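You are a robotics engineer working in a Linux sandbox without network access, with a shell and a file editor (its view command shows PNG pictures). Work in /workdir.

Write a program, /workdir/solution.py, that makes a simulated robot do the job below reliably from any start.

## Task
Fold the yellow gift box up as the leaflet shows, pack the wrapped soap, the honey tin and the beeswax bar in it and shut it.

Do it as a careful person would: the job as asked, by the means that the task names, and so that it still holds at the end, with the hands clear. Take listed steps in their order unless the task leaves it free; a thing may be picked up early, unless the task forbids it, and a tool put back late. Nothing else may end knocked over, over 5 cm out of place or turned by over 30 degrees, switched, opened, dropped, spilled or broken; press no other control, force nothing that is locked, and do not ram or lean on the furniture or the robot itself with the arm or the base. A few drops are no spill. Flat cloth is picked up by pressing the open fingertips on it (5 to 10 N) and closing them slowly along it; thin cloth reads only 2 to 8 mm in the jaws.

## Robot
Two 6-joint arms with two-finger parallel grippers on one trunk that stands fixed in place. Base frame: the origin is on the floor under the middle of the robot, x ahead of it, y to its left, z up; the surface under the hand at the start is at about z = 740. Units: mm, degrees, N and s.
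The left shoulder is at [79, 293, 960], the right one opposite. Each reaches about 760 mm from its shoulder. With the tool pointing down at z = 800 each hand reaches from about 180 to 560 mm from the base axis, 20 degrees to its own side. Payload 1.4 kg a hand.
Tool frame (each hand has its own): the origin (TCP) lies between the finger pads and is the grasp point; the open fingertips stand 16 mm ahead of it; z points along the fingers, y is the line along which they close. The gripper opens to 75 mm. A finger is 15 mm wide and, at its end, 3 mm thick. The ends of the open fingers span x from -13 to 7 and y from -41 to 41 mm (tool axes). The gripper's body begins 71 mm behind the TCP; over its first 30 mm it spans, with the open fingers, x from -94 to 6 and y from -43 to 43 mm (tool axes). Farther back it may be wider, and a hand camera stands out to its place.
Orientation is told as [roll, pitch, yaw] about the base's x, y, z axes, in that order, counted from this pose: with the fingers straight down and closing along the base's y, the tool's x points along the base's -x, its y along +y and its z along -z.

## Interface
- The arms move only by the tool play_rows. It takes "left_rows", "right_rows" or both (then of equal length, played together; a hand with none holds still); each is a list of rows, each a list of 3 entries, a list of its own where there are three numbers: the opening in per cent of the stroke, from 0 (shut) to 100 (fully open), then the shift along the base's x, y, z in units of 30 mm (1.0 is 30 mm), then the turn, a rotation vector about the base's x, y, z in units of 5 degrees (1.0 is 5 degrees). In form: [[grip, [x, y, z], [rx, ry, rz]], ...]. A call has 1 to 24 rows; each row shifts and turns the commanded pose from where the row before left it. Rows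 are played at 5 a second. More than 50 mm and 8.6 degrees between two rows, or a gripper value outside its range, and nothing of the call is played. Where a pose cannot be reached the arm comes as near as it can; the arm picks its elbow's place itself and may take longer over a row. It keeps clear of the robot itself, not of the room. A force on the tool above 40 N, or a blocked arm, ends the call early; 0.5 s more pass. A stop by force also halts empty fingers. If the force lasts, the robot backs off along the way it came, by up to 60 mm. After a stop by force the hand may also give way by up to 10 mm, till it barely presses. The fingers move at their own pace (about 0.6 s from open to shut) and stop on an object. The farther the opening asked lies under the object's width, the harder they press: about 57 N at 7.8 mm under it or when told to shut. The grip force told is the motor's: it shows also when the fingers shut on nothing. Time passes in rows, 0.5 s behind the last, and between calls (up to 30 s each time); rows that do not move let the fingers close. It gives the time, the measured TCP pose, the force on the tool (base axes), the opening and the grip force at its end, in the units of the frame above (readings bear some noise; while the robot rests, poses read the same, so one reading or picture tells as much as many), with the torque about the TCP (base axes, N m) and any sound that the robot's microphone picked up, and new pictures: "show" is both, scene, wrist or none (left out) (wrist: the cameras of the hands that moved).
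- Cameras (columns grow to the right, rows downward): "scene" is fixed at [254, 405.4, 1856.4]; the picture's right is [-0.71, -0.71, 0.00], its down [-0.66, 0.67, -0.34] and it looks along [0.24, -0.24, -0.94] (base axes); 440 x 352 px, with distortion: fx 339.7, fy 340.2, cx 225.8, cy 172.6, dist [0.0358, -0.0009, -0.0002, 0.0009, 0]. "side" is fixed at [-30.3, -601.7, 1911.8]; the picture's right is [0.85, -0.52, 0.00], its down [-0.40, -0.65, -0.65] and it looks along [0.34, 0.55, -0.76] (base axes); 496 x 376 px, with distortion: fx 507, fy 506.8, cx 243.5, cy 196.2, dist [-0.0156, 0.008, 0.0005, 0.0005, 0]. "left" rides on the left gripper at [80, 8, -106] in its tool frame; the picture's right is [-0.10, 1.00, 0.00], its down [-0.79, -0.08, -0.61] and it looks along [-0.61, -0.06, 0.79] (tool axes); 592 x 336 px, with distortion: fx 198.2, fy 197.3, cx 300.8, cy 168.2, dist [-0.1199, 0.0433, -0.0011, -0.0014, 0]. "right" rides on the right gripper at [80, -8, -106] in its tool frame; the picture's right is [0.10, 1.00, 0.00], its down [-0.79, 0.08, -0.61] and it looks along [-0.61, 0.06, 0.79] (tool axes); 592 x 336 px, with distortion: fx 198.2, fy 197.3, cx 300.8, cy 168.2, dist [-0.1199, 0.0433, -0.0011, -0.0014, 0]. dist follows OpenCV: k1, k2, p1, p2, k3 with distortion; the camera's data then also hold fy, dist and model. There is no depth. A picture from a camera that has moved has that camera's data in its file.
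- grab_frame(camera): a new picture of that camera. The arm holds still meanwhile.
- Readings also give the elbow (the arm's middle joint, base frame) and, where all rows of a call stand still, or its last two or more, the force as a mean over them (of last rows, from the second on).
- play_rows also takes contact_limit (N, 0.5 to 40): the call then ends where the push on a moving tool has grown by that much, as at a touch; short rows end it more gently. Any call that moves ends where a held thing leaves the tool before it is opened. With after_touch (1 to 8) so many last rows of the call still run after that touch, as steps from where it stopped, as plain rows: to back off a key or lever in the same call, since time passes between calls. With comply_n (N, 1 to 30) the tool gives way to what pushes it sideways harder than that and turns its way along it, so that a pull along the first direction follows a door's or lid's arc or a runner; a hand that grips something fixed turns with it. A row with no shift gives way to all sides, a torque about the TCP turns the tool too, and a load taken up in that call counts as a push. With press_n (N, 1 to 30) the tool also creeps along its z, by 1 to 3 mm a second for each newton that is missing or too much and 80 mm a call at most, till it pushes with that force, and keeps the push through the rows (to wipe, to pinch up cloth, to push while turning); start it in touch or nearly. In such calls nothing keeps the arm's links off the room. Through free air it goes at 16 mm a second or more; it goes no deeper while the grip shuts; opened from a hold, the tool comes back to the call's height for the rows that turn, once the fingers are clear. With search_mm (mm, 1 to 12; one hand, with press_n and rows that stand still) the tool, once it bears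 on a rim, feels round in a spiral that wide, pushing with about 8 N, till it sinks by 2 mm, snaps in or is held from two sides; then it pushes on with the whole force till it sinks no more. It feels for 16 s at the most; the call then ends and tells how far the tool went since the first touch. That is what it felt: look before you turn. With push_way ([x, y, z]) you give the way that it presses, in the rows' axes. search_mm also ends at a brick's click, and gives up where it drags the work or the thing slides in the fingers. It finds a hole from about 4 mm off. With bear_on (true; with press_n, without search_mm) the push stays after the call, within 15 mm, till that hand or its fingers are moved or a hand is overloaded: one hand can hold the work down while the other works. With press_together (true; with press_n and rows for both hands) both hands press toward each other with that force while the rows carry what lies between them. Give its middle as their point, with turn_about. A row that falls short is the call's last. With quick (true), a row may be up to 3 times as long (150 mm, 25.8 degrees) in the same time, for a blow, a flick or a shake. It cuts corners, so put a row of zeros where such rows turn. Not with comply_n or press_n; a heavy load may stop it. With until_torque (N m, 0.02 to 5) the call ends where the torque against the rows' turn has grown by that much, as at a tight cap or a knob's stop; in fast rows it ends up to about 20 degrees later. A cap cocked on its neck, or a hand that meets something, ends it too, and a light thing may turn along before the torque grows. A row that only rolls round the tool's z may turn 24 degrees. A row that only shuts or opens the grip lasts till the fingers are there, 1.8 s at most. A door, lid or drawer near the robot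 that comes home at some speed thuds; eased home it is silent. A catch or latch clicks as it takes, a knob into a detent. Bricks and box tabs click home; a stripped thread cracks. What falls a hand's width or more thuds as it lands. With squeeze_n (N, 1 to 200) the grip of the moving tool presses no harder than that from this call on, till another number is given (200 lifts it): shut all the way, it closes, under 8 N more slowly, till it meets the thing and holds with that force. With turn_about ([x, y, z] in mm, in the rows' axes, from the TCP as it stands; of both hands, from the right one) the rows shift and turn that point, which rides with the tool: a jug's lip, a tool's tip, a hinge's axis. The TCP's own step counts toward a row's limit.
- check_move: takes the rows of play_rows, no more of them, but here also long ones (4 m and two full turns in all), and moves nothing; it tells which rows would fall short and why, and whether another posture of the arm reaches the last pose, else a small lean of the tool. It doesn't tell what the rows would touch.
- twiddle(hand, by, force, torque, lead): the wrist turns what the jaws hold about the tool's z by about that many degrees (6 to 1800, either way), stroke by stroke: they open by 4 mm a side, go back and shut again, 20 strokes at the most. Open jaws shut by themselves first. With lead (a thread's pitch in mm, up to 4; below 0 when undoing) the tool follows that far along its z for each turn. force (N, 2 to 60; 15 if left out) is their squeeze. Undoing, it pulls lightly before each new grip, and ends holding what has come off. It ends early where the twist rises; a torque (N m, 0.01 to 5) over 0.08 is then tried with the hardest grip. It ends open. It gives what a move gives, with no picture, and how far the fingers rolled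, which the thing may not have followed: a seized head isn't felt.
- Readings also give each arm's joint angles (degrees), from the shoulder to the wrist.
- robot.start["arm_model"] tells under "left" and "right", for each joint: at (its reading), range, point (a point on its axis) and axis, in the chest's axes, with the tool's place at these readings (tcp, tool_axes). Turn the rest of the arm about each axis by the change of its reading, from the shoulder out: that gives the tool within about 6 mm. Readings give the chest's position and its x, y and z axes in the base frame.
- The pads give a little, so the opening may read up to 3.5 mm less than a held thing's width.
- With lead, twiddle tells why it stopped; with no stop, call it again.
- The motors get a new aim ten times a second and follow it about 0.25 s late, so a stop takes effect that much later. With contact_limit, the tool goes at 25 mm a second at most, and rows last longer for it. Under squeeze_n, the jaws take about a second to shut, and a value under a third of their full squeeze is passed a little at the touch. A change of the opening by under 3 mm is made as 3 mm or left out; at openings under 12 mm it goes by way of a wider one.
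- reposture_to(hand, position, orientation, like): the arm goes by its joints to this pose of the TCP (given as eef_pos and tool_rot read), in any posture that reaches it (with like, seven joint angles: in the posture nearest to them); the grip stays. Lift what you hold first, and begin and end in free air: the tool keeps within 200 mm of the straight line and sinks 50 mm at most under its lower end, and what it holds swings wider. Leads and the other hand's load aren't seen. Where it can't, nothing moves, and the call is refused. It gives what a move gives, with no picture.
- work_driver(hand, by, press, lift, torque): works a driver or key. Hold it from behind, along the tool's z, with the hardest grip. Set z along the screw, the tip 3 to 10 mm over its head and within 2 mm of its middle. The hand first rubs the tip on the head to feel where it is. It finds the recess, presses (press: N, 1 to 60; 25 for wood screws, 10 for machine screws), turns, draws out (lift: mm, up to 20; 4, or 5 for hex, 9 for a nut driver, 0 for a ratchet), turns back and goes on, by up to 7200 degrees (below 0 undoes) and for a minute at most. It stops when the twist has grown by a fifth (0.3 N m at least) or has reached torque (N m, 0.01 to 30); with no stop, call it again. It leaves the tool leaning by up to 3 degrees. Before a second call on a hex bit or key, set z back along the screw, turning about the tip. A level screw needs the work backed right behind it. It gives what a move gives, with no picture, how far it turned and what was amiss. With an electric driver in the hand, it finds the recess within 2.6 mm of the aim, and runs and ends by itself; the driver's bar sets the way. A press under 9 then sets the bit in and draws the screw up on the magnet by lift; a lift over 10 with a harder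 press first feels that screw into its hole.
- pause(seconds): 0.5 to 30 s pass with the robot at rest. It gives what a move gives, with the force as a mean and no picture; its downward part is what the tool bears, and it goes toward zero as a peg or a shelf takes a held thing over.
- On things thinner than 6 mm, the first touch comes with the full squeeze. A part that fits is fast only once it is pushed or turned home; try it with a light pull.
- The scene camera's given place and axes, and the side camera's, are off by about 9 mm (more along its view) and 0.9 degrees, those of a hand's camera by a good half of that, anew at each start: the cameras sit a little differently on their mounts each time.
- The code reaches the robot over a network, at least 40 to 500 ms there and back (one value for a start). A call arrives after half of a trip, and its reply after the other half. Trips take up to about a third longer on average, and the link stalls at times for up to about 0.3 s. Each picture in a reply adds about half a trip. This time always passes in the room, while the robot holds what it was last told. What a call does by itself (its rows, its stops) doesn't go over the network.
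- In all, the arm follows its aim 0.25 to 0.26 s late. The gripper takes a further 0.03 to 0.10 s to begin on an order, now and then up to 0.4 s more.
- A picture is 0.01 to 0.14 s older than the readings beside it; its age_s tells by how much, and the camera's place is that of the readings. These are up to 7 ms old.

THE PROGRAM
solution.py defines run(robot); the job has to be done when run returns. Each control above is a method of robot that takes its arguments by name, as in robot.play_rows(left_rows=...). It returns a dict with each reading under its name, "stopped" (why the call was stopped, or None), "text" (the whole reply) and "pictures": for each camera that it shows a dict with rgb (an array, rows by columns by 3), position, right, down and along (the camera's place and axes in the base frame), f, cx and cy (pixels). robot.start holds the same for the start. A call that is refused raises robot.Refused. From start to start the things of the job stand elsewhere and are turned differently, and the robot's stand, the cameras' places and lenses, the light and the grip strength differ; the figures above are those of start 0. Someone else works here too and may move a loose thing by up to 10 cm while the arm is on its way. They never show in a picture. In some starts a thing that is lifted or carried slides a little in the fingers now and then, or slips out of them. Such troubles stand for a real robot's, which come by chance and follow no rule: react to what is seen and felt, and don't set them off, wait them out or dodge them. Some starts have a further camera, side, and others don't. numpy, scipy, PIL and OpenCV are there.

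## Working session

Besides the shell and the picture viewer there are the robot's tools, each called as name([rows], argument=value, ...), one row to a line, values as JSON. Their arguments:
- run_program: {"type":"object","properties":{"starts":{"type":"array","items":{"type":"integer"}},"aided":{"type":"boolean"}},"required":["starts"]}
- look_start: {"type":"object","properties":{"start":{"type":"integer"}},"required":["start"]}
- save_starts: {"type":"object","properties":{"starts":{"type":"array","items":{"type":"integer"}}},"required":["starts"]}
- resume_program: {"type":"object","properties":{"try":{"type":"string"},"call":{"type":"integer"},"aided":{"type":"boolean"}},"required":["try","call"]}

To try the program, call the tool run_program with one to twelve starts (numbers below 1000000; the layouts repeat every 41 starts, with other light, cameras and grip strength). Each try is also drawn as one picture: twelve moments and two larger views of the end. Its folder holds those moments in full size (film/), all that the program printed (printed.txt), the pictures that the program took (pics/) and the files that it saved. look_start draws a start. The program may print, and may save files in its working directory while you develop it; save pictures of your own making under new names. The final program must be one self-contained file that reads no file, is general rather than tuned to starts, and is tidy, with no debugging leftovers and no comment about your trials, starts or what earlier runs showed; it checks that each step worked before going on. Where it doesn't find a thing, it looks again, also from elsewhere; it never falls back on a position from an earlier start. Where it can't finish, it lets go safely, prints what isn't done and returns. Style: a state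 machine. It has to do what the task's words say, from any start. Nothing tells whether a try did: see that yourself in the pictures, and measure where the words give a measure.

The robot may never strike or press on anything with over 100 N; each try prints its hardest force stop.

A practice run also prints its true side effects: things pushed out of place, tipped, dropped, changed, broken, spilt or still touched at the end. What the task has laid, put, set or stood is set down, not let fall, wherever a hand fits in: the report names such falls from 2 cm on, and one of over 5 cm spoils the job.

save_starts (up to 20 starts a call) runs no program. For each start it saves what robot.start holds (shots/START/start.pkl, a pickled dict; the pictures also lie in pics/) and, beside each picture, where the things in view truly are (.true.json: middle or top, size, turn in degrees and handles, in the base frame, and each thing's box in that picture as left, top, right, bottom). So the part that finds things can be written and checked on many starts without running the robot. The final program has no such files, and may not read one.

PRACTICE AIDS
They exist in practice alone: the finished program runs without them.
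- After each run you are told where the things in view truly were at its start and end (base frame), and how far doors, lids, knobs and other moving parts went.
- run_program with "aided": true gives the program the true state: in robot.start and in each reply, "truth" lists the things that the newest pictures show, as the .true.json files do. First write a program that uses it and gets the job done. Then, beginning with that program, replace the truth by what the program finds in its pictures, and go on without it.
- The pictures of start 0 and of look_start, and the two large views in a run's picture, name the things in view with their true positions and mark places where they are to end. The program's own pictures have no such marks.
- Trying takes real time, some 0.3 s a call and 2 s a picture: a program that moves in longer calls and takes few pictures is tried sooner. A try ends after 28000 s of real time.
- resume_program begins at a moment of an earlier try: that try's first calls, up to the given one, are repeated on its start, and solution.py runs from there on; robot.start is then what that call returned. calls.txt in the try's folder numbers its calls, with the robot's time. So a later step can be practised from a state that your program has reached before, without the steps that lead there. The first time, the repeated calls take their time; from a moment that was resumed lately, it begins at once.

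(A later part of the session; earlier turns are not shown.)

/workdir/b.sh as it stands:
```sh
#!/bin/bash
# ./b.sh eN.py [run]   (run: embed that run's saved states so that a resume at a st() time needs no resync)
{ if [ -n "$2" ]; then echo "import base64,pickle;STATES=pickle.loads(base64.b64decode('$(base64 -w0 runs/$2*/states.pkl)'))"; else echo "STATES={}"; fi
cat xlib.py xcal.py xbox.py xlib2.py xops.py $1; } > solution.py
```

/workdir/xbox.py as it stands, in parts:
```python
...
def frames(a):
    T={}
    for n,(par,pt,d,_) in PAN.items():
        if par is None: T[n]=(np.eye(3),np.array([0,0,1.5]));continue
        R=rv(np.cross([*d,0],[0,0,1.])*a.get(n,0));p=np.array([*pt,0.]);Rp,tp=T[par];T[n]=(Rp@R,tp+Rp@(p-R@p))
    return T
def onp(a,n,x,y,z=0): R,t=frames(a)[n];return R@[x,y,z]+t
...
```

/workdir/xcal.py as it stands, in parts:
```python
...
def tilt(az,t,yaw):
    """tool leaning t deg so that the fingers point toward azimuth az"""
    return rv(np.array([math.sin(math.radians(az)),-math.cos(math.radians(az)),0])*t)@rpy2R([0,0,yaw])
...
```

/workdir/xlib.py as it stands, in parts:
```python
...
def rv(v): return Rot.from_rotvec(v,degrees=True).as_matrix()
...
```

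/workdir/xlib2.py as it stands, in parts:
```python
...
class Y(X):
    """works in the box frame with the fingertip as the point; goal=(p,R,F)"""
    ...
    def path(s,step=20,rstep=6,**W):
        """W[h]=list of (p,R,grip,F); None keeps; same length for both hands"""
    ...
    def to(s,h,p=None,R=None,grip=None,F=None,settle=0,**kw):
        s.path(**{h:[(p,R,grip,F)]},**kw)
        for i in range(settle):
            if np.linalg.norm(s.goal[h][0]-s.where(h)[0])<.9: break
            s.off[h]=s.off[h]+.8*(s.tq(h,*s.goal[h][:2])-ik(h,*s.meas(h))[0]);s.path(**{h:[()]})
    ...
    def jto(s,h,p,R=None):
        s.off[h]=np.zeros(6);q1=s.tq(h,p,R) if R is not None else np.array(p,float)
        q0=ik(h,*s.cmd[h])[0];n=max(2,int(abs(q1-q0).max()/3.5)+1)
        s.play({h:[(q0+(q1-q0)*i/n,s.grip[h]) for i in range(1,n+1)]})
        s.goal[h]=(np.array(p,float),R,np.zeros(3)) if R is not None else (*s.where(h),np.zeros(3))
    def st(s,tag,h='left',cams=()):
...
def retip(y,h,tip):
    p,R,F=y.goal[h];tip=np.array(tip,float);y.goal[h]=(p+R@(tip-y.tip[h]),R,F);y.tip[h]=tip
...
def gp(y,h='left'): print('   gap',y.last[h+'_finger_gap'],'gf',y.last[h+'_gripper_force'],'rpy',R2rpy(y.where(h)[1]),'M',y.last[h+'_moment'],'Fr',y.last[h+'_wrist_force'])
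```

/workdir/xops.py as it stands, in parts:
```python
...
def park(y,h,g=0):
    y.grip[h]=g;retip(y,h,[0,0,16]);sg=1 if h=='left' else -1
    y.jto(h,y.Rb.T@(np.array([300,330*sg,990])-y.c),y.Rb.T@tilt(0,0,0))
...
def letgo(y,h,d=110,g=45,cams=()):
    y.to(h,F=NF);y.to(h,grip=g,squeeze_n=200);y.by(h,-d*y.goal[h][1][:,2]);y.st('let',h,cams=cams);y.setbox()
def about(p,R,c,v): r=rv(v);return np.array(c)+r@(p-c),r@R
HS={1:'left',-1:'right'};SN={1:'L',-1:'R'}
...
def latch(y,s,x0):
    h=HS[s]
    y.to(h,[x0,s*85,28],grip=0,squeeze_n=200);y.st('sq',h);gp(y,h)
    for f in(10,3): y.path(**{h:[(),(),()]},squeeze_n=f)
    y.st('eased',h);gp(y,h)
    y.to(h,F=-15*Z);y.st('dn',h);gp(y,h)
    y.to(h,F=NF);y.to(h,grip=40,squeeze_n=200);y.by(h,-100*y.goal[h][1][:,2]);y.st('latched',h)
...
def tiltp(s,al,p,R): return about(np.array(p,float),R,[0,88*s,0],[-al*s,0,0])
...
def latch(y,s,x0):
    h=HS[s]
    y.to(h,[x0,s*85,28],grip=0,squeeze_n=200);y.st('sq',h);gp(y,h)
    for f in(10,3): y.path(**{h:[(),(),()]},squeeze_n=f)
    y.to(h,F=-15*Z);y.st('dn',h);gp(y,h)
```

```bash
cd /workdir && cat xlib.py xcal.py xbox.py xlib2.py
```

```text
import numpy as np, cv2, pickle, math
from scipy.spatial.transform import Rotation as Rot
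np.set_printoptions(precision=1,suppress=True,linewidth=200)
R0=np.diag([-1.,1,-1])
def rpy2R(r): return Rot.from_euler('xyz',r,degrees=True).as_matrix()@R0
def R2rpy(R): return Rot.from_matrix(R@R0).as_euler('xyz',degrees=True)
def rv(v): return Rot.from_rotvec(v,degrees=True).as_matrix()
def logR(R): return Rot.from_matrix(R).as_rotvec(degrees=True)
class X:
    def __init__(s,robot):
        s.r=robot; s.last=robot.start; s.cmd={}; s.grip={}; s.n=0
        for h in('left','right'):
            s.cmd[h]=s.meas(h); s.grip[h]=min(100,s.last[h+'_finger_gap']/.75)
    def meas(s,h): return np.array(s.last[h+'_eef_pos'],float), rpy2R(s.last[h+'_tool_rot'])
    def show(s,tag=''):
        for h in('left','right'):
            p,R=s.meas(h)
            print(tag,'t',s.last['t'],h,'pos',p,'rot',R2rpy(R),'err',p-s.cmd[h][0],logR(R@s.cmd[h][1].T),'F',s.last[h+'_wrist_force'],'gap',s.last[h+'_finger_gap'],s.last['stopped'] or '')
    def go(s,left=None,right=None,step=30,rstep=7,n=None,**kw):
        T={h:t for h,t in(('left',left),('right',right)) if t is not None}
        N=1
        D={}
        for h,t in T.items():
            p=s.cmd[h][0] if t[0] is None else np.array(t[0],float)
            R=s.cmd[h][1] if t[1] is None else (np.array(t[1]) if np.ndim(t[1])==2 else rpy2R(t[1]))
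            if len(t)>2: s.grip[h]=t[2]
            D[h]=(p-s.cmd[h][0],logR(R@s.cmd[h][1].T)); s.cmd[h]=(p,R)
            N=max(N,math.ceil(np.linalg.norm(D[h][0])/step),math.ceil(np.linalg.norm(D[h][1])/rstep))
        N=n or N
        left=N
        while left>0:
            k=min(24,left); left-=k
            a={h+'_rows':[[float(s.grip[h]),(D[h][0]/N/30).tolist(),(D[h][1]/N/5).tolist()]]*k for h in T}
            s.last=s.r.play_rows(**a,**kw)
            if s.last['stopped']: print('STOP',s.last['text']); break
        return s.last
    def pic(s,cam,name):
        r=s.r.grab_frame(camera=cam); p=r['pictures'][cam]
        pickle.dump((p,{k:v for k,v in s.last.items() if k!='pictures'},r.get('truth')),open(name+'.pkl','wb'))
        return p
def ik(h,p,R):
    """joint angles (6) and margin (deg; <0 unreachable)"""
    sg=1 if h=='left' else -1
    W=np.asarray(p,float)-166.5*R[:,2]-44*R[:,0]-[60,300*sg,960]
    az=math.atan2(W[1],W[0]); u=np.array([math.cos(az),math.sin(az),0]); n=np.array([-u[1],u[0],0])
    z=R[:,2]; pitch=math.atan2(-z@u,-z[2]); roll=math.asin(np.clip(z@n,-1,1))
    d=-math.sin(pitch)*u-math.cos(pitch)*np.array([0,0,1.]); J=W-73.8*d
    r,zz=J@u-20,J[2]; L=math.hypot(r,zz); L1,L2=264,252.2
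    c=(L1*L1+L*L-L2*L2)/(2*L1*L)
    over=L-(L1+L2)
    a=math.acos(np.clip(c,-1,1)); q2=math.atan2(r,zz)-a
    e=np.array([r-L1*math.sin(q2),zz-L1*math.cos(q2)])
    q3=math.degrees(math.atan2(e[0],e[1])-q2)+13.76; q2=math.degrees(q2)
    q4=math.degrees(pitch)+180-q2-q3
    x0=-math.cos(pitch)*u+math.sin(pitch)*np.array([0,0,1.])
    q6=-math.degrees(math.atan2(np.cross(x0,R[:,0])@z,x0@R[:,0]))
    q=np.array([-sg*math.degrees(az),q2,q3,q4,90+sg*math.degrees(roll),sg*q6])
    lo=np.array([-148,-88,25,-88,2,-118]);hi=np.array([173,118,175,88,178,118])
    return q,min((q-lo).min(),(hi-q).min(),-over if over>0 else 99)
def cam_model(p):
    K=np.array([[p['f'],0,p['cx']],[0,p['fy'],p['cy']],[0,0,1]]); Rc=np.array([p['right'],p['down'],p['along']])
    U,_,V=np.linalg.svd(Rc); return K,np.array(p['dist']),U@V,np.array(p['position'])
def proj(P,K,D,Rc,C):
    Q=(np.atleast_2d(P)-C)@Rc.T; x=Q[:,:2]/Q[:,2:]; r2=(x**2).sum(1,keepdims=True)
    xd=x*(1+D[0]*r2+D[1]*r2**2)+np.c_[2*D[2]*x[:,0]*x[:,1]+D[3]*(r2[:,0]+2*x[:,0]**2),D[2]*(r2[:,0]+2*x[:,1]**2)+2*D[3]*x[:,0]*x[:,1]]
    return xd*[K[0,0],K[1,1]]+K[:2,2]
def rays(uv,K,D,Rc):
    x=cv2.undistortPointsIter(np.float64(uv).reshape(-1,1,2),K,D,None,None,(3,50,1e-9)).reshape(-1,2)
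    d=np.c_[x,np.ones(len(x))]@Rc
    return d/np.linalg.norm(d,axis=1,keepdims=True)
CAL={'dq': [[-0.861, -0.76, 0.914, 1.7, 1.948, -1.921], [-0.372, -0.579, 0.824, 1.901, 0.885, -5.936], [0.153, -0.94, 0.468, 3.739, -1.391, 3.831], [-1.064, -0.597, 1.24, 1.083, 3.566, -1.008], [-0.601, -0.158, 0.967, 0.849, 1.524, 0.794], [-0.176, -0.237, -0.127, 0.51, 1.0, -1.081]], 'base': [[9.979, -1.789, -4.519], [4.894, -0.186, -12.031], [14.737, 5.74, -6.011], [4.93, -2.209, -5.837], [6.765, -0.606, -2.82], [2.674, -0.427, -4.249]], 'tilt': [[-0.201, -1.373], [0.825, -2.353], [0.016, -0.623], [0.362, -1.548], [-0.057, -1.656], [0.392, -1.138]], 'sag': [[0.0, 0.089, 0.042, 1.018, 1.911, 0.0], [0.0, 0.113, 0.002, 0.335, 2.069, 0.0], [0.0, 0.085, -0.041, 0.899, 0.731, 0.0], [0.0, 0.103, -0.005, 0.205, 1.146, 0.0], [0.0, 0.086, 0.018, 0.759, 1.654, 0.0], [0.0, 0.055, 0.187, 0.193, 1.521, 0.0]]}
def chain(h,q):
    sg=1 if h=='left' else -1
    Rz=rv([0,0,-sg*q[0]]);n=Rz[:,1];p0=np.array([60,300*sg,960.]);p1=p0+Rz@[20,0,0]
    p2=p1+Rz@rv([0,q[1],0])@[0,0,264];p3=p2+Rz@rv([0,q[1]+q[2]-13.76,0])@[0,0,252.2]
    R=Rz@rv([0,q[1]+q[2]+q[3]-180,0]);p4=p3+R@[0,0,-73.8];a5=R[:,0];R=R@rv([sg*(q[4]-90),0,0])
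    return np.array([p0,p1,p2,p3,p4,p4]),np.array([[0,0,1.],n,n,n,a5,R[:,2]]),R
def grav(h,q):
    P,A,R=chain(h,q)
    ms=[(1.47,(P[1]+P[2])/2,1),(.98,(P[2]+P[3])/2,2),(.47,P[3]*.4+P[4]*.6,3),(.4,P[4],4),(.7,P[4]-70*R[:,2],5)]
    return np.array([sum(np.cross(c-P[j],[0,0,-9.81e-3*m])@A[j] for m,c,k in ms if k>=j) for j in range(6)])
def tilt(az,t,yaw):
    """tool leaning t deg so that the fingers point toward azimuth az"""
    return rv(np.array([math.sin(math.radians(az)),-math.cos(math.radians(az)),0])*t)@rpy2R([0,0,yaw])
def fk(h,q):
    sg=1 if h=='left' else -1
    Rz=rv([0,0,-sg*q[0]]);p=np.array([60,300*sg,960.])+Rz@[20,0,0]
    p=p+Rz@rv([0,q[1],0])@[0,0,264];p=p+Rz@rv([0,q[1]+q[2]-13.76,0])@[0,0,252.2]
    R=Rz@rv([0,q[1]+q[2]+q[3]-180,0]);p=p+R@[0,0,-73.8]
    R=R@rv([sg*(q[4]-90),0,0])@rv([0,0,sg*q[5]])@R0
    return p+R@[44,0,166.5],R
def _pan():
    P={'base':(None,None,None,[(-51.5,-88.3),(51.5,-88.3),(51.5,88.3),(-51.5,88.3)]),
     'F':('base',(-51.5,0),(-1,0),[(-51.5,-84.9),(-51.5,84.9),(-125,84.9),(-125,10),(-118,7),(-115,0),(-118,-7),(-125,-10),(-125,-84.9)]),
     'B':('base',(51.5,0),(1,0),[(51.5,-84.9),(124.7,-84.9),(124.7,84.9),(51.5,84.9)]),
     'Lid':('B',(124.7,0),(1,0),[(124.7,-77),(224,-77),(224,77),(124.7,77)]),
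     'Tk':('Lid',(224,0),(1,0),[(224,-73),(277,-71),(287,-63),(291,-52),(291,52),(287,63),(277,71),(224,73)])}
    for n,s in(('L',1),('R',-1)):
        m=lambda pts,a=1:[(a*x,s*y) for x,y in pts]
        ear=[(53.5,84.9),(53.5,126),(58,132),(106,132),(121.5,108),(122.5,84.9)]
        P[n+'Fe']=('F',(0,s*84.9),(0,s),m(ear,-1));P[n+'Be']=('B',(0,s*84.9),(0,s),m(ear))
        P[n+'W']=('Lid',(0,s*77),(0,s),m([(127,77),(127,86),(137,111),(153,130),(168,140),(186,141.5),(193,140),(214,80),(215,77)]))
        P[n+'O']=('base',(0,s*88.3),(0,s),m([(-52.5,88.3),(52.5,88.3),(52.5,161.4),(-52.5,161.4)]))
        P[n+'T']=(n+'O',(0,s*161.4),(0,s),m([(-52.5,161.4),(52.5,161.4),(52.5,168.1),(-52.5,168.1)]))
        P[n+'I']=(n+'T',(0,s*168.1),(0,s),m([(-48,168.1),(48,168.1),(46,240),(-46,240)]))
    return P
PAN=_pan()
def frames(a):
    T={}
    for n,(par,pt,d,_) in PAN.items():
        if par is None: T[n]=(np.eye(3),np.array([0,0,1.5]));continue
        R=rv(np.cross([*d,0],[0,0,1.])*a.get(n,0));p=np.array([*pt,0.]);Rp,tp=T[par];T[n]=(Rp@R,tp+Rp@(p-R@p))
    return T
def onp(a,n,x,y,z=0): R,t=frames(a)[n];return R@[x,y,z]+t
def cloud(h,gap):
    C={};zs=np.arange(16,-56,-6.);th=np.interp(-zs,[-16,13,55],[3,7,24]);xf=np.interp(-zs,[-16,17,50,55],[-8,-22,-47,-60])
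    C['fing']=np.array([(x,s*(gap/2+t*k),z) for z,t,f in zip(zs,th,xf) for x in np.linspace(f,7,3) for k in(0,1) for s in(1,-1) if z<0])
    C['tip']=np.array([(x,s*(gap/2+t*k),z) for z,t,f in zip(zs,th,xf) for x in np.linspace(f,7,3) for k in(0,1) for s in(1,-1) if z>=0])
    g=lambda X,Y_,Z:np.array(np.meshgrid(X,Y_,Z)).reshape(3,-1).T
    C['body']=np.r_[g(np.linspace(-94,6,11),np.linspace(-43,43,9),[-71,-85,-100]),g(np.linspace(-94,7,11),np.array([-1,-.5,.5,1])*(gap/2+24),[-60,-68]),
      np.array([(-44+29*math.cos(a),29*math.sin(a),z) for a in np.arange(0,6.2,.5) for z in range(-110,-210,-15)])]
    s=8 if h=='left' else -8
    C['cam']=np.r_[g([66,80,96],s+np.array([-21,0,21]),[-102,-115,-128]),g(np.arange(-10,70,10),[s-6,s+6],[-120])]
    return C
def clear(h,p,R,gap,a,tip=(0,0,16)):
    """least distance of each hand part to each panel (box frame)"""
    T=frames(a);out={}
    for part,Q in cloud(h,gap).items():
        Q=(Q-tip)@R.T+p;out[part,'table']=Q[:,2].min()
        for n,(Rn,tn) in T.items():
            L=(Q-tn)@Rn;V=np.array(PAN[n][3],float);E=np.roll(V,-1,0)-V;W=L[:,None,:2]-V
            u=np.clip((W*E).sum(2)/(E*E).sum(1),0,1);d=np.linalg.norm(W-u[...,None]*E,axis=2).min(1)
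            cr=((W[...,1]>0)!=(np.roll(W[...,1],-1,1)>0))&(W[...,0]<E[:,0]*W[...,1]/np.where(E[:,1]==0,1e-9,E[:,1]))
            d[cr.sum(1)%2==1]=0;out[part,n]=np.hypot(d,L[:,2]).min()-1.5
    return out
def near(o,lim=8,skip=('tip',)): return ' '.join('%s/%s:%d'%(*k,v) for k,v in o.items() if v<lim and k[0] not in skip)
def margin(h,box,p,R,tip=(0,0,16)):
    Rb=rv([0,0,box[2]]);R=Rb@R;q,m=ik(h,np.array([box[0],box[1],740])+Rb@np.array(p,float)-R@np.array(tip,float),R)
    return min(m,*[math.hypot(max(J[0]-140,0),max(J[2]-890,0))-40 for J in chain(h,q)[0][3:5]])
def caps(h,box,p,R,tip=(0,0,16)):
    """arm as spheres (x,y,z,r) in the base frame"""
    Rb=rv([0,0,box[2]]);R=Rb@R;P=np.array([box[0],box[1],740])+Rb@np.array(p,float)-R@np.array(tip,float)
    q=ik(h,P,R)[0];J,A,_=chain(h,q);S=[]
    def seg(a,b,r,n=5): S.extend([*(a+(b-a)*t),r] for t in np.linspace(0,1,n))
    seg(J[1],J[2],45,7);seg(J[2],J[3],40,7);seg(J[3],J[4],38,3);u=A[4]
    seg(J[4],J[4]+65*u,35,3);seg(P+R@[-44,0,-190],P+R@[-44,0,-100],32,4)
    for yy in(-25,25): seg(P+R@[-76,yy,-82],P+R@[-12,yy,-82],27,3)
    seg(P+R@[0,0,-118],P+R@[80,0,-115],12,4);seg(P+R@[80,-10,-115],P+R@[80,10,-115],22,2);seg(P+R@[0,0,8],P+R@[-18,0,-45],12,3)
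    return np.array(S)
def apart(a,b): return (np.linalg.norm(a[:,None,:3]-b[None,:,:3],axis=2)-a[:,None,3]-b[None,:,3]).min()
def lean(vx,vy,yaw):
    """fingers pointing along (tan vx, tan vy, -1)"""
    v=np.tan(np.radians([vx,vy]));return tilt(math.degrees(math.atan2(v[1],v[0])),math.degrees(math.atan(np.hypot(*v))),yaw)
def grasp(a,n,x,y,dx,dy,cam):
    """tool pose pinching panel n with the tips at (x,y), fingers pointing along (dx,dy) in the flat blank; cam=+-1 picks the camera side"""
    R,t=frames(a)[n];z=np.array([dx,dy,0.])/math.hypot(dx,dy);yy=np.array([0,0,1.*cam])
    return R@[x,y,0]+t,R@np.c_[np.cross(yy,z),yy,z]
def ud(a): return math.cos(math.radians(a)),math.sin(math.radians(a))
def true_of(h,P,R,st=0):
    g=2*st+(h=='right');q=ik(h,P,R)[0];Pj,A,_=chain(h,q);dq=np.array(CAL['dq'][g])+np.array(CAL['sag'][g])*grav(h,q)
    for j in range(5,-1,-1): r=rv(A[j]*dq[j]);R=r@R;P=Pj[j]+r@(P-Pj[j])
    r=rv([*CAL['tilt'][g],0]);return Pj[0]+r@(P-Pj[0])+CAL['base'][g],r@R
def read_of(h,P,R):
    p,r=P,R
    for i in range(4): a,b=true_of(h,p,r);p=p+P-a;r=R@b.T@r
    return p,r
SH={'front wall':'F','back wall':'B','right outer wall':'RO','left outer wall':'LO','right wall top':'RT','left wall top':'LT','right inner wall':'RI','left inner wall':'LI','right front ear':'RFe','left front ear':'LFe','right back ear':'RBe','left back ear':'LBe','lid':'Lid','tuck flap':'Tk','right lid wing':'RW','left lid wing':'LW'}

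KP=np.array([80,80,80,12,10,10.])
def jac(h,q,pt):
    P,A,_=chain(h,q);sg=1 if h=='left' else -1;A=A*np.array([-sg,1,1,1,sg,sg])[:,None]
    return np.cross(A,pt-P).T/1000
class Y(X):
    """works in the box frame with the fingertip as the point; goal=(p,R,F)"""
    def __init__(s,robot,box=(371,201,-10)):
        X.__init__(s,robot)
        s.S={}
        old=[v for k,v in STATES.items() if abs(k-robot.start['t'])<.05]
        if old: s.__dict__.update(old[0]);s.k=0;print('restored');return
        if robot.start['t']>0:
            for h in s.cmd: s.last=robot.reposture_to(hand=h,position=list(robot.start[h+'_eef_pos']),orientation=list(robot.start[h+'_tool_rot']))
            s.last['truth']=s.last.get('truth') or robot.start['truth']
        s.tip={h:np.array([0,0,16.]) for h in s.cmd};s.k=0;s.setbox(box);s.off={h:np.zeros(6) for h in s.cmd}
    def setbox(s,box=None):
        if box is None:
            th={t['name'][16:]:t for t in s.last['truth'] if t['name'].startswith('yellow')};b=th[''];box=(*b['centre'][:2],b['yaw']+90)
        old=(s.c,s.Rb) if hasattr(s,'goal') else None
        s.c=np.array([box[0],box[1],740.]);s.Rb=rv([0,0,box[2]])
        if old is None: s.goal={h:(*s.where(h),np.zeros(3)) for h in s.cmd}
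        else: s.goal={h:(s.Rb.T@(old[0]+old[1]@p-s.c),s.Rb.T@old[1]@R,s.Rb.T@old[1]@F) for h,(p,R,F) in s.goal.items()}
    def where(s,h):
        P,R=true_of(h,*s.meas(h));return s.Rb.T@(P+R@s.tip[h]-s.c),s.Rb.T@R
    def force(s,h):
        P,R=s.meas(h);q=ik(h,P,R)[0];J=jac(h,q,P+R@s.tip[h]);e=np.radians(ik(h,*s.cmd[h])[0]-q);w=1/np.array([.25,.6,.4,.05,.05,.04])
        return s.Rb.T@np.linalg.lstsq(J.T*w[:,None],KP*e*w,rcond=None)[0]
    def tq(s,h,p,R,F=np.zeros(3)):
        R=s.Rb@R;pt=s.c+s.Rb@np.array(p,float);q,m=ik(h,*read_of(h,pt-R@s.tip[h],R))
        q=q+np.degrees(jac(h,q,pt).T@(s.Rb@F)/KP)
        if m<0 or ik(h,*fk(h,q))[1]<0: raise RuntimeError('UNREACH %s %s %s'%(h,p,q))
        return q
    def play(s,Q,**kw):
        rows={h:[] for h in Q}
        for h in Q:
            for q,g in Q[h]:
                P,R=fk(h,q);rows[h].append([float(g),((P-s.cmd[h][0])/30).tolist(),(logR(R@s.cmd[h][1].T)/5).tolist()]);s.cmd[h]=(P,R)
        for i in range(0,len(rows[h]),24):
            s.last=s.r.play_rows(**{h+'_rows':rows[h][i:i+24] for h in Q},**kw)
            t=[l for l in s.last['text'].split('\n') if not l.startswith(('t:','left_','right_','chest','left joints','right joints','truth','stops so far'))]
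            if t: print('TEXT',t)
            if 'now the measured' in s.last['text'] or 'out of reach' in s.last['text']:
                for hh in Q: s.cmd[hh]=s.meas(hh);s.goal[hh]=(*s.where(hh),np.zeros(3));s.off[hh]=np.zeros(6)
                break
    def path(s,step=20,rstep=6,**W):
        """W[h]=list of (p,R,grip,F); None keeps; same length for both hands"""
        kw={k:W.pop(k) for k in list(W) if k not in('left','right')}
        Q={h:[] for h in W}
        for i in range(len(next(iter(W.values())))):
            N=1;T={}
            for h in W:
                w=list(W[h][i])+[None]*4;g=s.goal[h];T[h]=[g[j] if v is None else np.array(v,float) for j,v in enumerate((w[0],w[1],w[3]))]
                if w[2] is not None: s.grip[h]=w[2]
                N=max(N,math.ceil(np.linalg.norm(T[h][0]-g[0])/step),math.ceil(np.linalg.norm(logR(T[h][1]@g[1].T))/rstep),math.ceil(np.linalg.norm(T[h][2]-g[2])/2.5))
            for k in range(1,N+1):
                for h in W:
                    g=s.goal[h];t=T[h];a=k/N
                    Q[h].append((s.tq(h,g[0]+(t[0]-g[0])*a,rv(logR(t[1]@g[1].T)*a)@g[1],g[2]+(t[2]-g[2])*a)+s.off[h],s.grip[h]))
            s.goal.update(T)
        s.play(Q,**kw)
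    def to(s,h,p=None,R=None,grip=None,F=None,settle=0,**kw):
        s.path(**{h:[(p,R,grip,F)]},**kw)
        for i in range(settle):
            if np.linalg.norm(s.goal[h][0]-s.where(h)[0])<.9: break
            s.off[h]=s.off[h]+.8*(s.tq(h,*s.goal[h][:2])-ik(h,*s.meas(h))[0]);s.path(**{h:[()]})
    def by(s,h,d,**kw): s.to(h,s.goal[h][0]+d,**kw)
    def jto(s,h,p,R=None):
        s.off[h]=np.zeros(6);q1=s.tq(h,p,R) if R is not None else np.array(p,float)
        q0=ik(h,*s.cmd[h])[0];n=max(2,int(abs(q1-q0).max()/3.5)+1)
        s.play({h:[(q0+(q1-q0)*i/n,s.grip[h]) for i in range(1,n+1)]})
        s.goal[h]=(np.array(p,float),R,np.zeros(3)) if R is not None else (*s.where(h),np.zeros(3))
    def st(s,tag,h='left',cams=()):
        s.S[s.last['t']]=pickle.loads(pickle.dumps({k:getattr(s,k) for k in('cmd','grip','off','goal','tip','c','Rb')}));pickle.dump(s.S,open('states.pkl','wb'));tag='%.1f_%s'%(s.last['t'],tag)
        tr=s.last.get('truth') or []
        for c in cams:
            r=s.r.grab_frame(camera=c);tr=list(tr)+r['truth'];pickle.dump((r['pictures'][c],{k:v for k,v in s.last.items() if k!='pictures'},r['truth']),open('p%02d_%s_%s.pkl'%(s.k,tag,c),'wb'))
        s.k+=bool(cams)
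        a={SH[t['name'][16:]]:round(t['now'],1) for t in tr if 'now' in t and t['name'][16:] in SH}
        b=[t for t in tr if t['name']=='yellow gift box']
        print(tag,h[0],s.where(h)[0],'goal',s.goal[h][0],'F',s.force(h),' '.join('%s=%.1f'%kv for kv in sorted(a.items()) if abs(kv[1])>.3), (*map(int,b[-1]['centre']),int(b[-1]['yaw']+90),b[-1]['tilt']) if b else '')
def retip(y,h,tip):
    p,R,F=y.goal[h];tip=np.array(tip,float);y.goal[h]=(p+R@(tip-y.tip[h]),R,F);y.tip[h]=tip
def ang(y,n): return [t for t in y.last['truth'] if t['name']=='yellow gift box '+n][0]['now']
def gp(y,h='left'): print('   gap',y.last[h+'_finger_gap'],'gf',y.last[h+'_gripper_force'],'rpy',R2rpy(y.where(h)[1]),'M',y.last[h+'_moment'],'Fr',y.last[h+'_wrist_force'])
```

```bash
cd /workdir && cat xops.py xvec.py e9.py e16.py e21.py e22.py
```

```text
Z=np.array([0,0,1.]);NF=np.zeros(3)
def angles(y): return {SH[t['name'][16:]]:t['now'] for t in y.last['truth'] if 'now' in t and t['name'][16:] in SH}
def wait(y,t): y.last=y.r.pause(seconds=t)
def park(y,h,g=0):
    y.grip[h]=g;retip(y,h,[0,0,16]);sg=1 if h=='left' else -1
    y.jto(h,y.Rb.T@(np.array([300,330*sg,990])-y.c),y.Rb.T@tilt(0,0,0))
def hold(y,h,p,R,N=14):
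    y.grip[h]=0;retip(y,h,[0,0,16]);p=np.array([*p,3.]);up=-R[:,2]
    y.jto(h,p+80*up,R);y.to(h,p+10*Z,settle=2);y.to(h,p);y.to(h,F=-N*Z);y.st('hold',h)
def unhold(y,h):
    y.to(h,F=NF);y.by(h,-80*y.goal[h][1][:,2])
def adopt(y,h):
    y.off[h]=np.zeros(6);y.goal[h]=(*y.where(h),y.goal[h][2])
def crease(y,h,p,d,sg,pit,roll=35,N=15,T=3):
    """p: anchor point, d: unit direction to the free edge, sg: +1 if the anchor is the +y finger"""
    d=np.array([*d,0.]);ax=np.cross(d,Z);yaw=math.degrees(math.atan2(-sg*d[1],-sg*d[0]))-90
    R=rv(ax*-2.2)@rv([0,0,yaw])@tilt(0,pit,0);tx=0 if not pit else 7*np.sign(pit)
    p=np.array([*p,1.5])+39*d;y.grip[h]=100;retip(y,h,[tx,0,16])
    y.jto(h,p-90*R[:,2],R);y.to(h,p+10*Z,settle=2);y.to(h,p);y.to(h,F=-N*Z);y.st('down',h);gp(y,h)
    adopt(y,h);retip(y,h,[tx,31*sg,16]);y.to(h);gp(y,h)
    for i in range(3):
        g=y.last[h+'_finger_gap'];y.path(**{h:[(None,None,76)]},squeeze_n=8);gp(y,h)
        if y.last[h+'_finger_gap']>g-1: break
    retip(y,h,[tx,sg*(y.last[h+'_finger_gap']/2+1.5),16]);R=y.goal[h][1]
    y.to(h,None,rv(ax*6)@R,rstep=2);y.st('start',h);gp(y,h)
    y.to(h,None,rv(ax*roll)@R,rstep=4);wait(y,T);y.st('rolled',h);gp(y,h)
    y.path(**{h:[(None,None,100)]},squeeze_n=200);y.to(h,F=NF);y.by(h,-50*y.goal[h][1][:,2]);y.to(h,y.goal[h][0]-60*R[:,2],R);y.st('creased',h);retip(y,h,[0,0,16]);y.setbox()
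def drag(y,h,to,N=14):
    y.grip[h]=100;y.jto(h,[0,0,60],tilt(0,0,0));y.to(h,[0,0,3]);y.to(h,F=-N*Z)
    d=y.Rb.T@(np.array([*to,740])-y.c);u=d/np.linalg.norm(d)
    y.to(h,F=N*(.45*u-Z));y.st('pull');y.by(h,d,step=10);y.st('dragged');y.to(h,F=-N*Z);y.to(h,F=NF);y.by(h,80*Z);y.st('up',cams=[h]);y.setbox()
def pinchF(y,h,cam=1,yy=30,t=0,r=40,dF=3):
    y.setbox();y.grip[h]=45;retip(y,h,[0,0,16]);F=angles(y).get('F',80)
    p,R=grasp({'F':F+dF},'F',-51.5-r,yy,*ud(t),cam)
    y.jto(h,p-110*R[:,2],R);y.to(h,p-45*R[:,2],settle=2);y.to(h,p);y.to(h,grip=0,squeeze_n=40);y.st('pinched',h);gp(y,h)
    return p,R
def carry(y,h,to):
    g=y.goal[h];y.setbox(to);y.to(h,g[0]+Z,g[1],step=12,rstep=3,settle=2);y.st('carried',h)
def letgo(y,h,d=110,g=45,cams=()):
    y.to(h,F=NF);y.to(h,grip=g,squeeze_n=200);y.by(h,-d*y.goal[h][1][:,2]);y.st('let',h,cams=cams);y.setbox()
def about(p,R,c,v): r=rv(v);return np.array(c)+r@(p-c),r@R
HS={1:'left',-1:'right'};SN={1:'L',-1:'R'}
def holdF(y,s,t=30,N=6):
    h=HS[s];p,R=pinchF(y,h,s,s*50,-s*t,r=42,dF=1);return p,R
def mix(Ra,Rb,t): return rv(logR(Rb@Ra.T)*min(1,max(0,t)))@Ra
def ear(y,s,w,Ra,Rb,top=135,T=4):
    h=HS[s];a=angles(y);A={w:a.get(w,{'F':80,'B':66}[w])};n=SN[s]+w+'e';x=(51.5+26)*(1 if w=='B' else -1);y.grip[h]=0;retip(y,h,[0,0,16])
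    P=lambda e,t=7:onp({**A,n:e},n,x,s*121,-t)
    Fn=lambda e:frames({**A,n:e})[n][0][:,2]*(.4+e/100)
    y.jto(h,P(0,25)-80*Ra[:,2],Ra);y.to(h,P(0,25),settle=1)
    y.path(**{h:[(P(e),mix(Ra,Rb,(e-30)/75),None,Fn(e)) for e in range(0,top+1,15)]});y.st('ear',h);y.to(h,settle=2);wait(y,T);y.st('ear',h)
    y.off[h]*=0;y.path(**{h:[(P(e),None,None,NF) for e in(110,85)]+[(P(80)-70*Rb[:,2],)]});y.st('out',h)
RE=lambda s,a,t:rv([0,0,s*a])@rv([-s*t,0,0])@R0
def ears(y,s):
    ear(y,s,'F',RE(s,5,45),RE(s,15,45));ear(y,s,'B',RE(s,8,56),RE(s,40,56))
def raiseflap(y,s,p0,R0_,top=97,be=25):
    h=HS[s];o=HS[-s];n=SN[s];x0=5
    y.to(o,F=NF);y.to(o,*about(p0,R0_,[0,-88*s,0],[6*s,0,0]));y.st('tilted',o)
    G=lambda O,T:grasp({n+'O':O,n+'T':T,n+'I':T},n+'I',x0,s*200,*ud(-s*(90-be)),-s)
    y.grip[h]=54;retip(y,h,[0,20*s,16]);R=G(10,10)[1];u=R[:,2]*[1,1,0];u/=np.linalg.norm(u);p=np.array([x0,s*205,9])
    y.jto(h,p-62*u-70*R[:,2],R);y.to(h,p-62*u,settle=2);y.to(h,p);y.st('forked',h)
    y.to(o,p0,R0_);y.to(o,F=-6*Z)
    retip(y,h,[0,0,16]);y.to(h,*G(10,10),grip=0,squeeze_n=40);y.st('pinch',h);gp(y,h)
    y.path(**{h:[G(a,max(0,11-a/6)) for a in(20,35,50,65,80,top)]});y.st('up',h);y.to(h,settle=1);wait(y,4);y.st('up',h)
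    y.off[h]*=0;y.path(**{h:[G(a,0) for a in(80,65,55)]});y.to(h,grip=45,squeeze_n=200);y.by(h,-60*y.goal[h][1][:,2]);y.st('raised',h)
def upq(q,dz):
    a,b=np.radians([q[1],q[1]+q[2]-13.76]);r=264*math.sin(a)+252.2*math.sin(b)-.35*dz;z=264*math.cos(a)+252.2*math.cos(b)+dz
    L=min(math.hypot(r,z),510);q2=math.atan2(r,z)-math.acos((264**2+L*L-252.2**2)/(2*264*L));q3=180-math.degrees(math.acos((264**2+252.2**2-L*L)/(2*264*252.2)))+13.76
    q2=math.degrees(q2);return np.array([q[0],q2,q3,min(84,q[1]+q[2]+q[3]-q2-q3),q[4],q[5]])
def rise(y,h,dz=100): y.jto(h,upq(ik(h,*y.cmd[h])[0],dz))
def roll(y,s,O0,be=22,x0=8,sq=30):
    h=HS[s];n=SN[s];gap=62;y.grip[h]=gap/.75;retip(y,h,[0,-s*(gap/2+2),16])
    R=lambda t:rv([-s*t,0,0])@tilt(0,be,0)
    A=lambda O,T:{n+'O':O,n+'T':T,n+'I':T}
    P=lambda O,T,t=4,r=48:onp(A(O,T),n+'I',x0,s*(168.1+r),-t)
    Fn=lambda O,T:frames(A(O,T))[n+'I'][0][:,2]*1.0
    y.jto(h,P(O0,0,22)-80*R(45)[:,2],R(45));y.to(h,P(O0,0,22),settle=1)
    y.path(**{h:[(P(O,T),R(t),None,Fn(O,T)) for O,T,t in((O0,0,45),(60,4,35),(80,8,15),(87,18,5))]});y.st('r1',h)
    y.path(**{h:[(P(O,T),R(t),None,Fn(O,T)) for O,T,t in((88,28,0),(88,37,0),(88,46,0))]});y.st('r2',h,cams=[h])
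    retip(y,h,[0,0,16]);yc=lambda g:[x0,s*(92-g/2)]
    y.to(h,[*yc(gap),55],F=-1*Z);y.st('r3',h)
    y.to(h,[*yc(gap),35]);y.st('r4',h,cams=[h])
    y.to(h,[*yc(40),28],grip=40/.75,F=NF);y.st('r5',h);gp(y,h)
    y.to(h,[*yc(26),24],grip=26/.75);y.st('r6',h);gp(y,h)
def latch(y,s,x0):
    h=HS[s]
    y.to(h,[x0,s*85,28],grip=0,squeeze_n=200);y.st('sq',h);gp(y,h)
    for f in(10,3): y.path(**{h:[(),(),()]},squeeze_n=f)
    y.st('eased',h);gp(y,h)
    y.to(h,F=-15*Z);y.st('dn',h);gp(y,h)
    y.to(h,F=NF);y.to(h,grip=40,squeeze_n=200);y.by(h,-100*y.goal[h][1][:,2]);y.st('latched',h)
def earhold(y,s,B0,pit=40):
    h=HS[s];y.grip[h]=60;retip(y,h,[0,0,16])
    G=lambda B:about(np.array([22,s*84.9,52.]),tilt(0,pit,0),[51.5,0,1.5],[0,90-B,0])
    p,R=G(B0);y.jto(h,p-90*R[:,2]-[0,s*6,0],R);y.to(h,p-50*R[:,2]-[0,s*6,0],settle=1);y.to(h,p-[0,s*6,0]);y.to(h,p,grip=0,squeeze_n=40);y.st('earpinch',h);gp(y,h)
    for B in(70,76,82,88,92):
        if B>B0: y.to(h,*G(B),F=-Z*(B-65)/3);y.st('B%d'%B,h)
def tiltp(s,al,p,R): return about(np.array(p,float),R,[0,88*s,0],[-al*s,0,0])
def fork(y,s,pF,G,al=14,w=12):
    """s: side of the worker; G(w) its grasp on the flat flap bent by w"""
    h=HS[s];o=HS[-s];y.to(o,F=NF);y.to(o,*tiltp(-s,al,*pF),rstep=3);y.st('tilted',o)
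    y.grip[h]=66;retip(y,h,[0,0,16]);p,R0_=tiltp(-s,al,*G(0));R=tiltp(-s,al,*G(w))[1];u=R0_[:,2]
    y.jto(h,p-70*u-60*R[:,2]+30*Z,R);y.to(h,p-70*u,settle=1);y.to(h,p);y.st('forked',h,cams=[h])
    y.to(h,*tiltp(-s,al,*G(w)),grip=0,squeeze_n=50);y.st('pinch',h);gp(y,h)
def backwall(y,pF,top=125):
    G=lambda a,w:grasp({'B':a,'RW':w,'Lid':-max(0,a-82)},'RW',172,-92,*ud(105),1)
    fork(y,-1,pF,lambda w:G(0,w));h='right'
    S=((12,12,13),(25,8,9),(40,4,3),(55,0,0))
    y.path(right=[tiltp(1,al,*G(a,w)) for a,w,al in S],left=[tiltp(1,al,*pF) for a,w,al in S]);y.st('55',h)
    y.to('left',F=-6*Z)
    y.path(right=[(*G(a,0),None,-3*Z) for a in(70,85,100,112,top)]);y.st('top',h);y.to(h,settle=1);wait(y,7);y.st('top',h);y.off[h]*=0
    y.path(right=[(*G(a,0),None,NF) for a in(110,95,80,70)]);y.to(h,grip=45,squeeze_n=200);y.by(h,-80*y.goal[h][1][:,2]);y.st('back',h,cams=['left'])
def flap(y,s,pF,top=72,be=25):
    h=HS[s];o=HS[-s];n=SN[s]
    G=lambda O,T:grasp({n+'O':O,n+'T':T,n+'I':T},n+'I',5,s*200,*ud(-s*(90-be)),-s)
    fork(y,s,pF,lambda w:G(w*.3,w*.35),al=12,w=14)
    S=((15,6,10),(30,5,5),(45,3,0))
    y.path(**{h:[tiltp(-s,al,*G(a,w)) for a,w,al in S],o:[tiltp(-s,al,*pF) for a,w,al in S]});y.st('45',h);y.to(o,F=-6*Z)
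    y.path(**{h:[G(a,0) for a in(60,top)]});y.st('up',h);y.to(h,settle=1);wait(y,4);y.st('up',h)
    y.off[h]*=0;y.path(**{h:[G(a,0) for a in(55,40)]});y.to(h,grip=45,squeeze_n=200);y.by(h,-70*y.goal[h][1][:,2]);y.st('raised',h)
def backwall(y,pF,top=135):
    G=lambda a,w:grasp({'B':a,'RW':w,'Lid':-max(0,a-100)},'RW',172,-92,*ud(105),1)
    fork(y,-1,pF,lambda w:G(0,w));h='right'
    S=((4,15,9),(9,18,4),(14,20,0))
    y.path(right=[tiltp(1,al,*G(a,w)) for a,w,al in S],left=[tiltp(1,al,*pF) for a,w,al in S]);y.st('low',h)
    letgo(y,'left',70);hold(y,'left',(0,140),lean(20,-16,58),N=18);y.setbox()
    y.path(right=[(*G(a,w),None,f*np.array([-math.sin(math.radians(a)),0,math.cos(math.radians(a))])) for a,w,f in((30,12,.7),(50,4,1.2),(70,0,1.6),(90,0,2),(105,0,2.3),(120,0,2.8),(top,0,3.3))]);y.st('top',h);wait(y,7);y.st('top',h)
    y.path(right=[(*G(a,0),None,NF) for a in(120,105,90,74)]);y.to(h,grip=45,squeeze_n=200);y.by(h,-80*y.goal[h][1][:,2]);y.st('back',h)
    unhold(y,'left');y.st('end',cams=['left'])
def earhold(y,s,B0,e0,pit=40):
    h=HS[s];y.grip[h]=55;retip(y,h,[0,0,16]);n=SN[s]+'Be'
    G=lambda B,e:grasp({'B':B,n:e},n,51.5+46,s*113,*ud(180+s*pit),-s)
    p,R=G(B0,e0);y.jto(h,p-90*R[:,2],R);y.to(h,p-45*R[:,2],settle=2);y.to(h,p);y.to(h,grip=0,squeeze_n=200);y.st('earpinch',h);gp(y,h)
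    y.path(**{h:[(*G(B0+(90-B0)*t,e0+(89-e0)*min(1,2*t)),None,-Z*6*t) for t in(.25,.5,.75,1)]});y.st('B90',h)
    y.to(h,F=-14*Z);y.st('B90',h)
def latch(y,s,x0):
    h=HS[s]
    y.to(h,[x0,s*85,28],grip=0,squeeze_n=200);y.st('sq',h);gp(y,h)
    for f in(10,3): y.path(**{h:[(),(),()]},squeeze_n=f)
    y.to(h,F=-15*Z);y.st('dn',h);gp(y,h)
def vmargin(h,B,W):
    """B: (M,3) box poses, W: list of (p,R); least margin per box pose and waypoint"""
    sg=1 if h=='left' else -1;c,s=np.cos(np.radians(B[:,2])),np.sin(np.radians(B[:,2]));o=np.zeros_like(c)
    Rb=np.array([[c,-s,o],[s,c,o],[o,o,o+1]]).transpose(2,0,1);p=np.array([w[0] for w in W]);R=np.einsum('mij,kjl->mkil',Rb,np.array([w[1] for w in W]))
    z,x=R[...,2],R[...,0];Wr=np.einsum('mij,kj->mki',Rb,p)+np.c_[B[:,:2],o+740][:,None]-182.5*z-44*x;D=Wr-[60,300*sg,960]
    az=np.arctan2(D[...,1],D[...,0]);ca,sa=np.cos(az),np.sin(az);pit=np.arctan2(-(z[...,0]*ca+z[...,1]*sa),-z[...,2]);roll=np.arcsin(np.clip(-z[...,0]*sa+z[...,1]*ca,-1,1))
    r=np.hypot(D[...,0],D[...,1])+73.8*np.sin(pit)-20;zz=D[...,2]+73.8*np.cos(pit);L=np.hypot(r,zz)
    q2=np.arctan2(r,zz)-np.arccos(np.clip((264**2+L*L-252.2**2)/(528*L),-1,1));q3=np.degrees(np.arctan2(r-264*np.sin(q2),zz-264*np.cos(q2))-q2)+13.76;q2=np.degrees(q2);q4=np.degrees(pit)+180-q2-q3
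    x0=np.stack([-np.cos(pit)*ca,-np.cos(pit)*sa,np.sin(pit)],-1);q6=np.degrees(np.arctan2((np.cross(x0,x)*z).sum(-1),(x0*x).sum(-1)))
    J4x=60+(r+20)*ca
    return np.min([(516-L)/2,q3-25,175-q3,88-abs(q4),88-abs(np.degrees(roll)),118-abs(q6),(np.hypot(np.maximum(Wr[...,0]-140,0),np.maximum(Wr[...,2]-890,0))-45)/2,(np.hypot(np.maximum(J4x-140,0),np.maximum(zz+70,0))-45)/2],0)
GRID=np.array([(x,y,a) for x in range(320,521,20) for y in range(40,381,20) for a in range(-60,61,10)],float)
def best(m,k=4): return ' '.join('%s:%d'%(tuple(map(int,GRID[i])),m[i]) for i in np.argsort(-m)[:k])+' n>8:%d'%(m>8).sum()
def back(w,d=70): return w[0]-d*w[1][:,2],w[1]
def run(robot):
    y=Y(robot);h='left';y.setbox()
    crease(y,h,(-55,35),(-1,0),1,0,34)
    assert angles(y)['F']>5
    y.grip[h]=0
    R=lambda t:lean(t,-15,70)
    def P(a,r=62):
        t=math.radians(a);return np.array([-51.5-r*math.cos(t)-5*math.sin(t),35,2+r*math.sin(t)-3*math.cos(t)])
    y.jto(h,[-142,35,80],R(25))
    hold(y,'right',(28,-25),tilt(85,45,0));y.setbox()
    y.to(h,[-140,35,6],settle=2);y.st('before')
    y.to(h,[-116,35,5]);y.st('in')
    y.path(left=[([-112,35,15],),([-105,35,30],),(P(50),R(25))]);y.st('50')
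    y.path(left=[(P(a),R(max(0,(110-a)/2.4))) for a in(65,80,95,110,125)]);y.st('125')
    y.to(h,P(137),F=[3,0,-3]);y.st('135');wait(y,8);y.st('135')
    y.to(h,F=NF);y.path(left=[(P(a),) for a in(120,100,80)]+[([-100,35,110],)]);y.st('front',cams=[h])
    unhold(y,'right');y.st('end')
def run(robot):
    y=Y(robot);y.setbox();h='left';y.grip[h]=0
    R=lambda t:lean(t,-15,70)
    def P(a,r=62):
        t=math.radians(a);return np.array([-51.5-r*math.cos(t)-5*math.sin(t),35,2+r*math.sin(t)-3*math.cos(t)])
    Fn=lambda a,f:f*np.array([math.sin(math.radians(a)),0,math.cos(math.radians(a))])
    y.to(h,P(60),R(10))
    hold(y,'right',(10,-140),tilt(85,35,0));y.setbox()
    y.path(left=[(P(a),R(max(0,(110-a)/2.4)),None,Fn(a,(a-70)/25)) for a in(80,95,110,125,135)]);y.st('135')
    for a,f in((142,3.5),(150,4),(155,6),(158,10)):
        y.to(h,P(a),F=Fn(a,f));y.st(str(a))
    wait(y,6);y.st('held')
    y.to(h,F=NF);y.path(left=[(P(a),) for a in(120,100,80)]+[([-100,35,110],)]);y.st('front');wait(y,5);y.st('front')
    unhold(y,'right');y.st('end')
def run(robot):
    y=Y(robot);y.setbox()
    park(y,'right');y.by('left',60*Z)
    pF=pinchF(y,'left',-1,45,0,42,1)
    carry(y,'left',(400,280,-30))
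    backwall(y,pF)
    rise(y,'right');park(y,'right');rise(y,'left')
    pF=pinchF(y,'left',-1,45,0,42,1)
    carry(y,'left',(400,170,0));y.to('left',pF[0],F=-8*Z)
    ears(y,-1)
    flap(y,-1,pF)
    rise(y,'right');y.st('end',cams=['left'])
def run(robot):
    y=Y(robot)
    letgo(y,'left',80);rise(y,'left');park(y,'left');pF=holdF(y,-1)
    carry(y,'right',(430,170,10));y.to('right',pF[0],F=-8*Z)
    ears(y,1);flap(y,1,pF);rise(y,'left');y.st('a',cams=['left'])
    earhold(y,1,56,73)
    letgo(y,'right',80);rise(y,'right',60)
    roll(y,-1,35,be=32,x0=5);latch(y,-1,5)
    y.st('first',cams=['left'])
```

View /workdir/runs/043_start0/film.png

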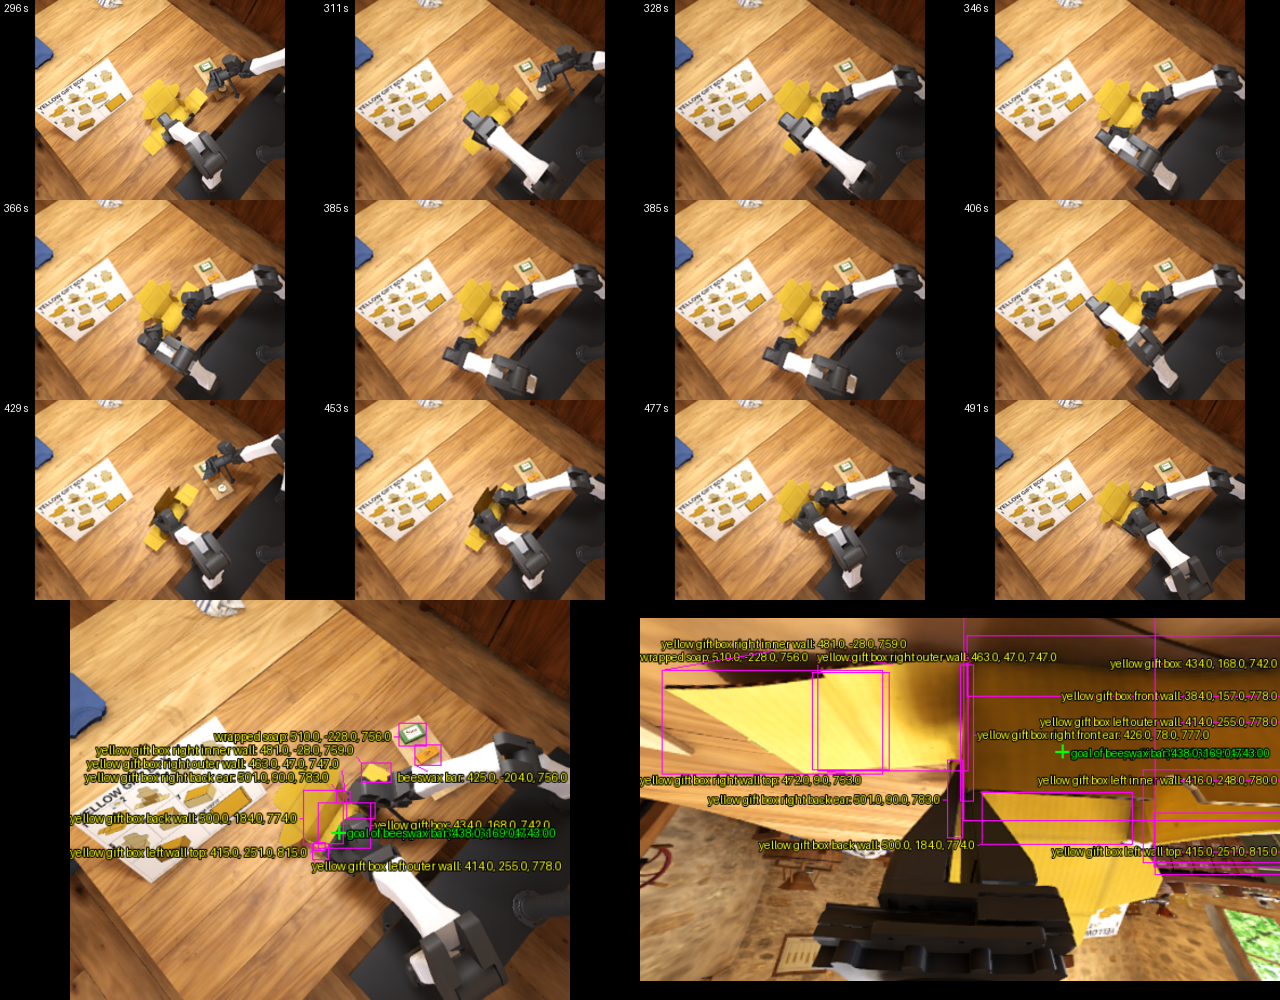

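```bash
cd /workdir && cat >> xops.py <<'E'
def roll2(y,s,be=32,x0=5,al=14,N=14):
    h=HS[s];o=HS[-s];n=SN[s];gap=62;y.grip[h]=gap/.75;retip(y,h,[0,-s*(gap/2+2),16])
    R=lambda t:rv([-s*t,0,0])@tilt(0,be,0)
    A=lambda O,T:{n+'O':O,n+'T':T,n+'I':T}
    P=lambda O,T,t=4,r=48:onp(A(O,T),n+'I',x0,s*(168.1+r),-t)
    Fn=lambda O,T:frames(A(O,T))[n+'I'][0][:,2]*1.0
    y.jto(h,[x0-40,s*320,130],R(45))
    g=y.goal[o][:2];y.to(o,F=NF);y.to(o,*tiltp(-s,al,*g),rstep=3);y.st('tilted',o)
    y.to(h,[x0,s*275,25],settle=1);y.to(h,[x0,s*208,25]);y.to(h,P(24,0));y.st('under',h)
    y.to(o,*g,rstep=3);y.to(o,F=-N*Z);y.st('lowered',o)
    y.path(**{h:[(P(O,T),R(t),None,Fn(O,T)) for O,T,t in((32,0,45),(60,4,35),(80,8,15),(87,18,5))]});y.st('r1',h)
    y.path(**{h:[(P(O,T),R(t),None,Fn(O,T)) for O,T,t in((88,28,0),(88,37,0),(88,46,0))]});y.st('r2',h)
    retip(y,h,[0,0,16]);yc=lambda g:[x0,s*(92-g/2)]
    y.to(h,[*yc(gap),55],F=-1*Z);y.st('r3',h)
    y.to(h,[*yc(gap),35]);y.st('r4',h)
    y.to(h,[*yc(40),28],grip=40/.75,F=NF);y.st('r5',h)
    y.to(h,[*yc(26),24],grip=26/.75);y.st('r6',h);gp(y,h)
E
cat > e24.py <<'E'
def run(robot):
    y=Y(robot)
    p,R,F=y.goal['right']
    y.to('right',*about(p,R,[-51.5,0,1.5],[0,9.5,0]),F=[1,0,-4]);y.st('F90','right')
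    letgo(y,'right',80)
    y.to('right',[-80,-200,170])
    roll2(y,-1);latch(y,-1,5)
    h='right';y.to(h,F=NF);y.to(h,grip=30,squeeze_n=200);y.to(h,[0,-85,45]);y.to(h,grip=0,squeeze_n=40);y.to(h,F=-6*Z);y.st('hold',h);gp(y,h)
    letgo(y,'left',90);y.st('free',cams=['left'])
    y.to('left',[-80,200,170])
    roll2(y,1,N=8);latch(y,1,5)
    letgo(y,'left',110,40);letgo(y,'right',110,40);park(y,'left');park(y,'right');y.st('end',cams=['left','scene'])
E
./b.sh e24.py 042
```

```text
(no output)
```

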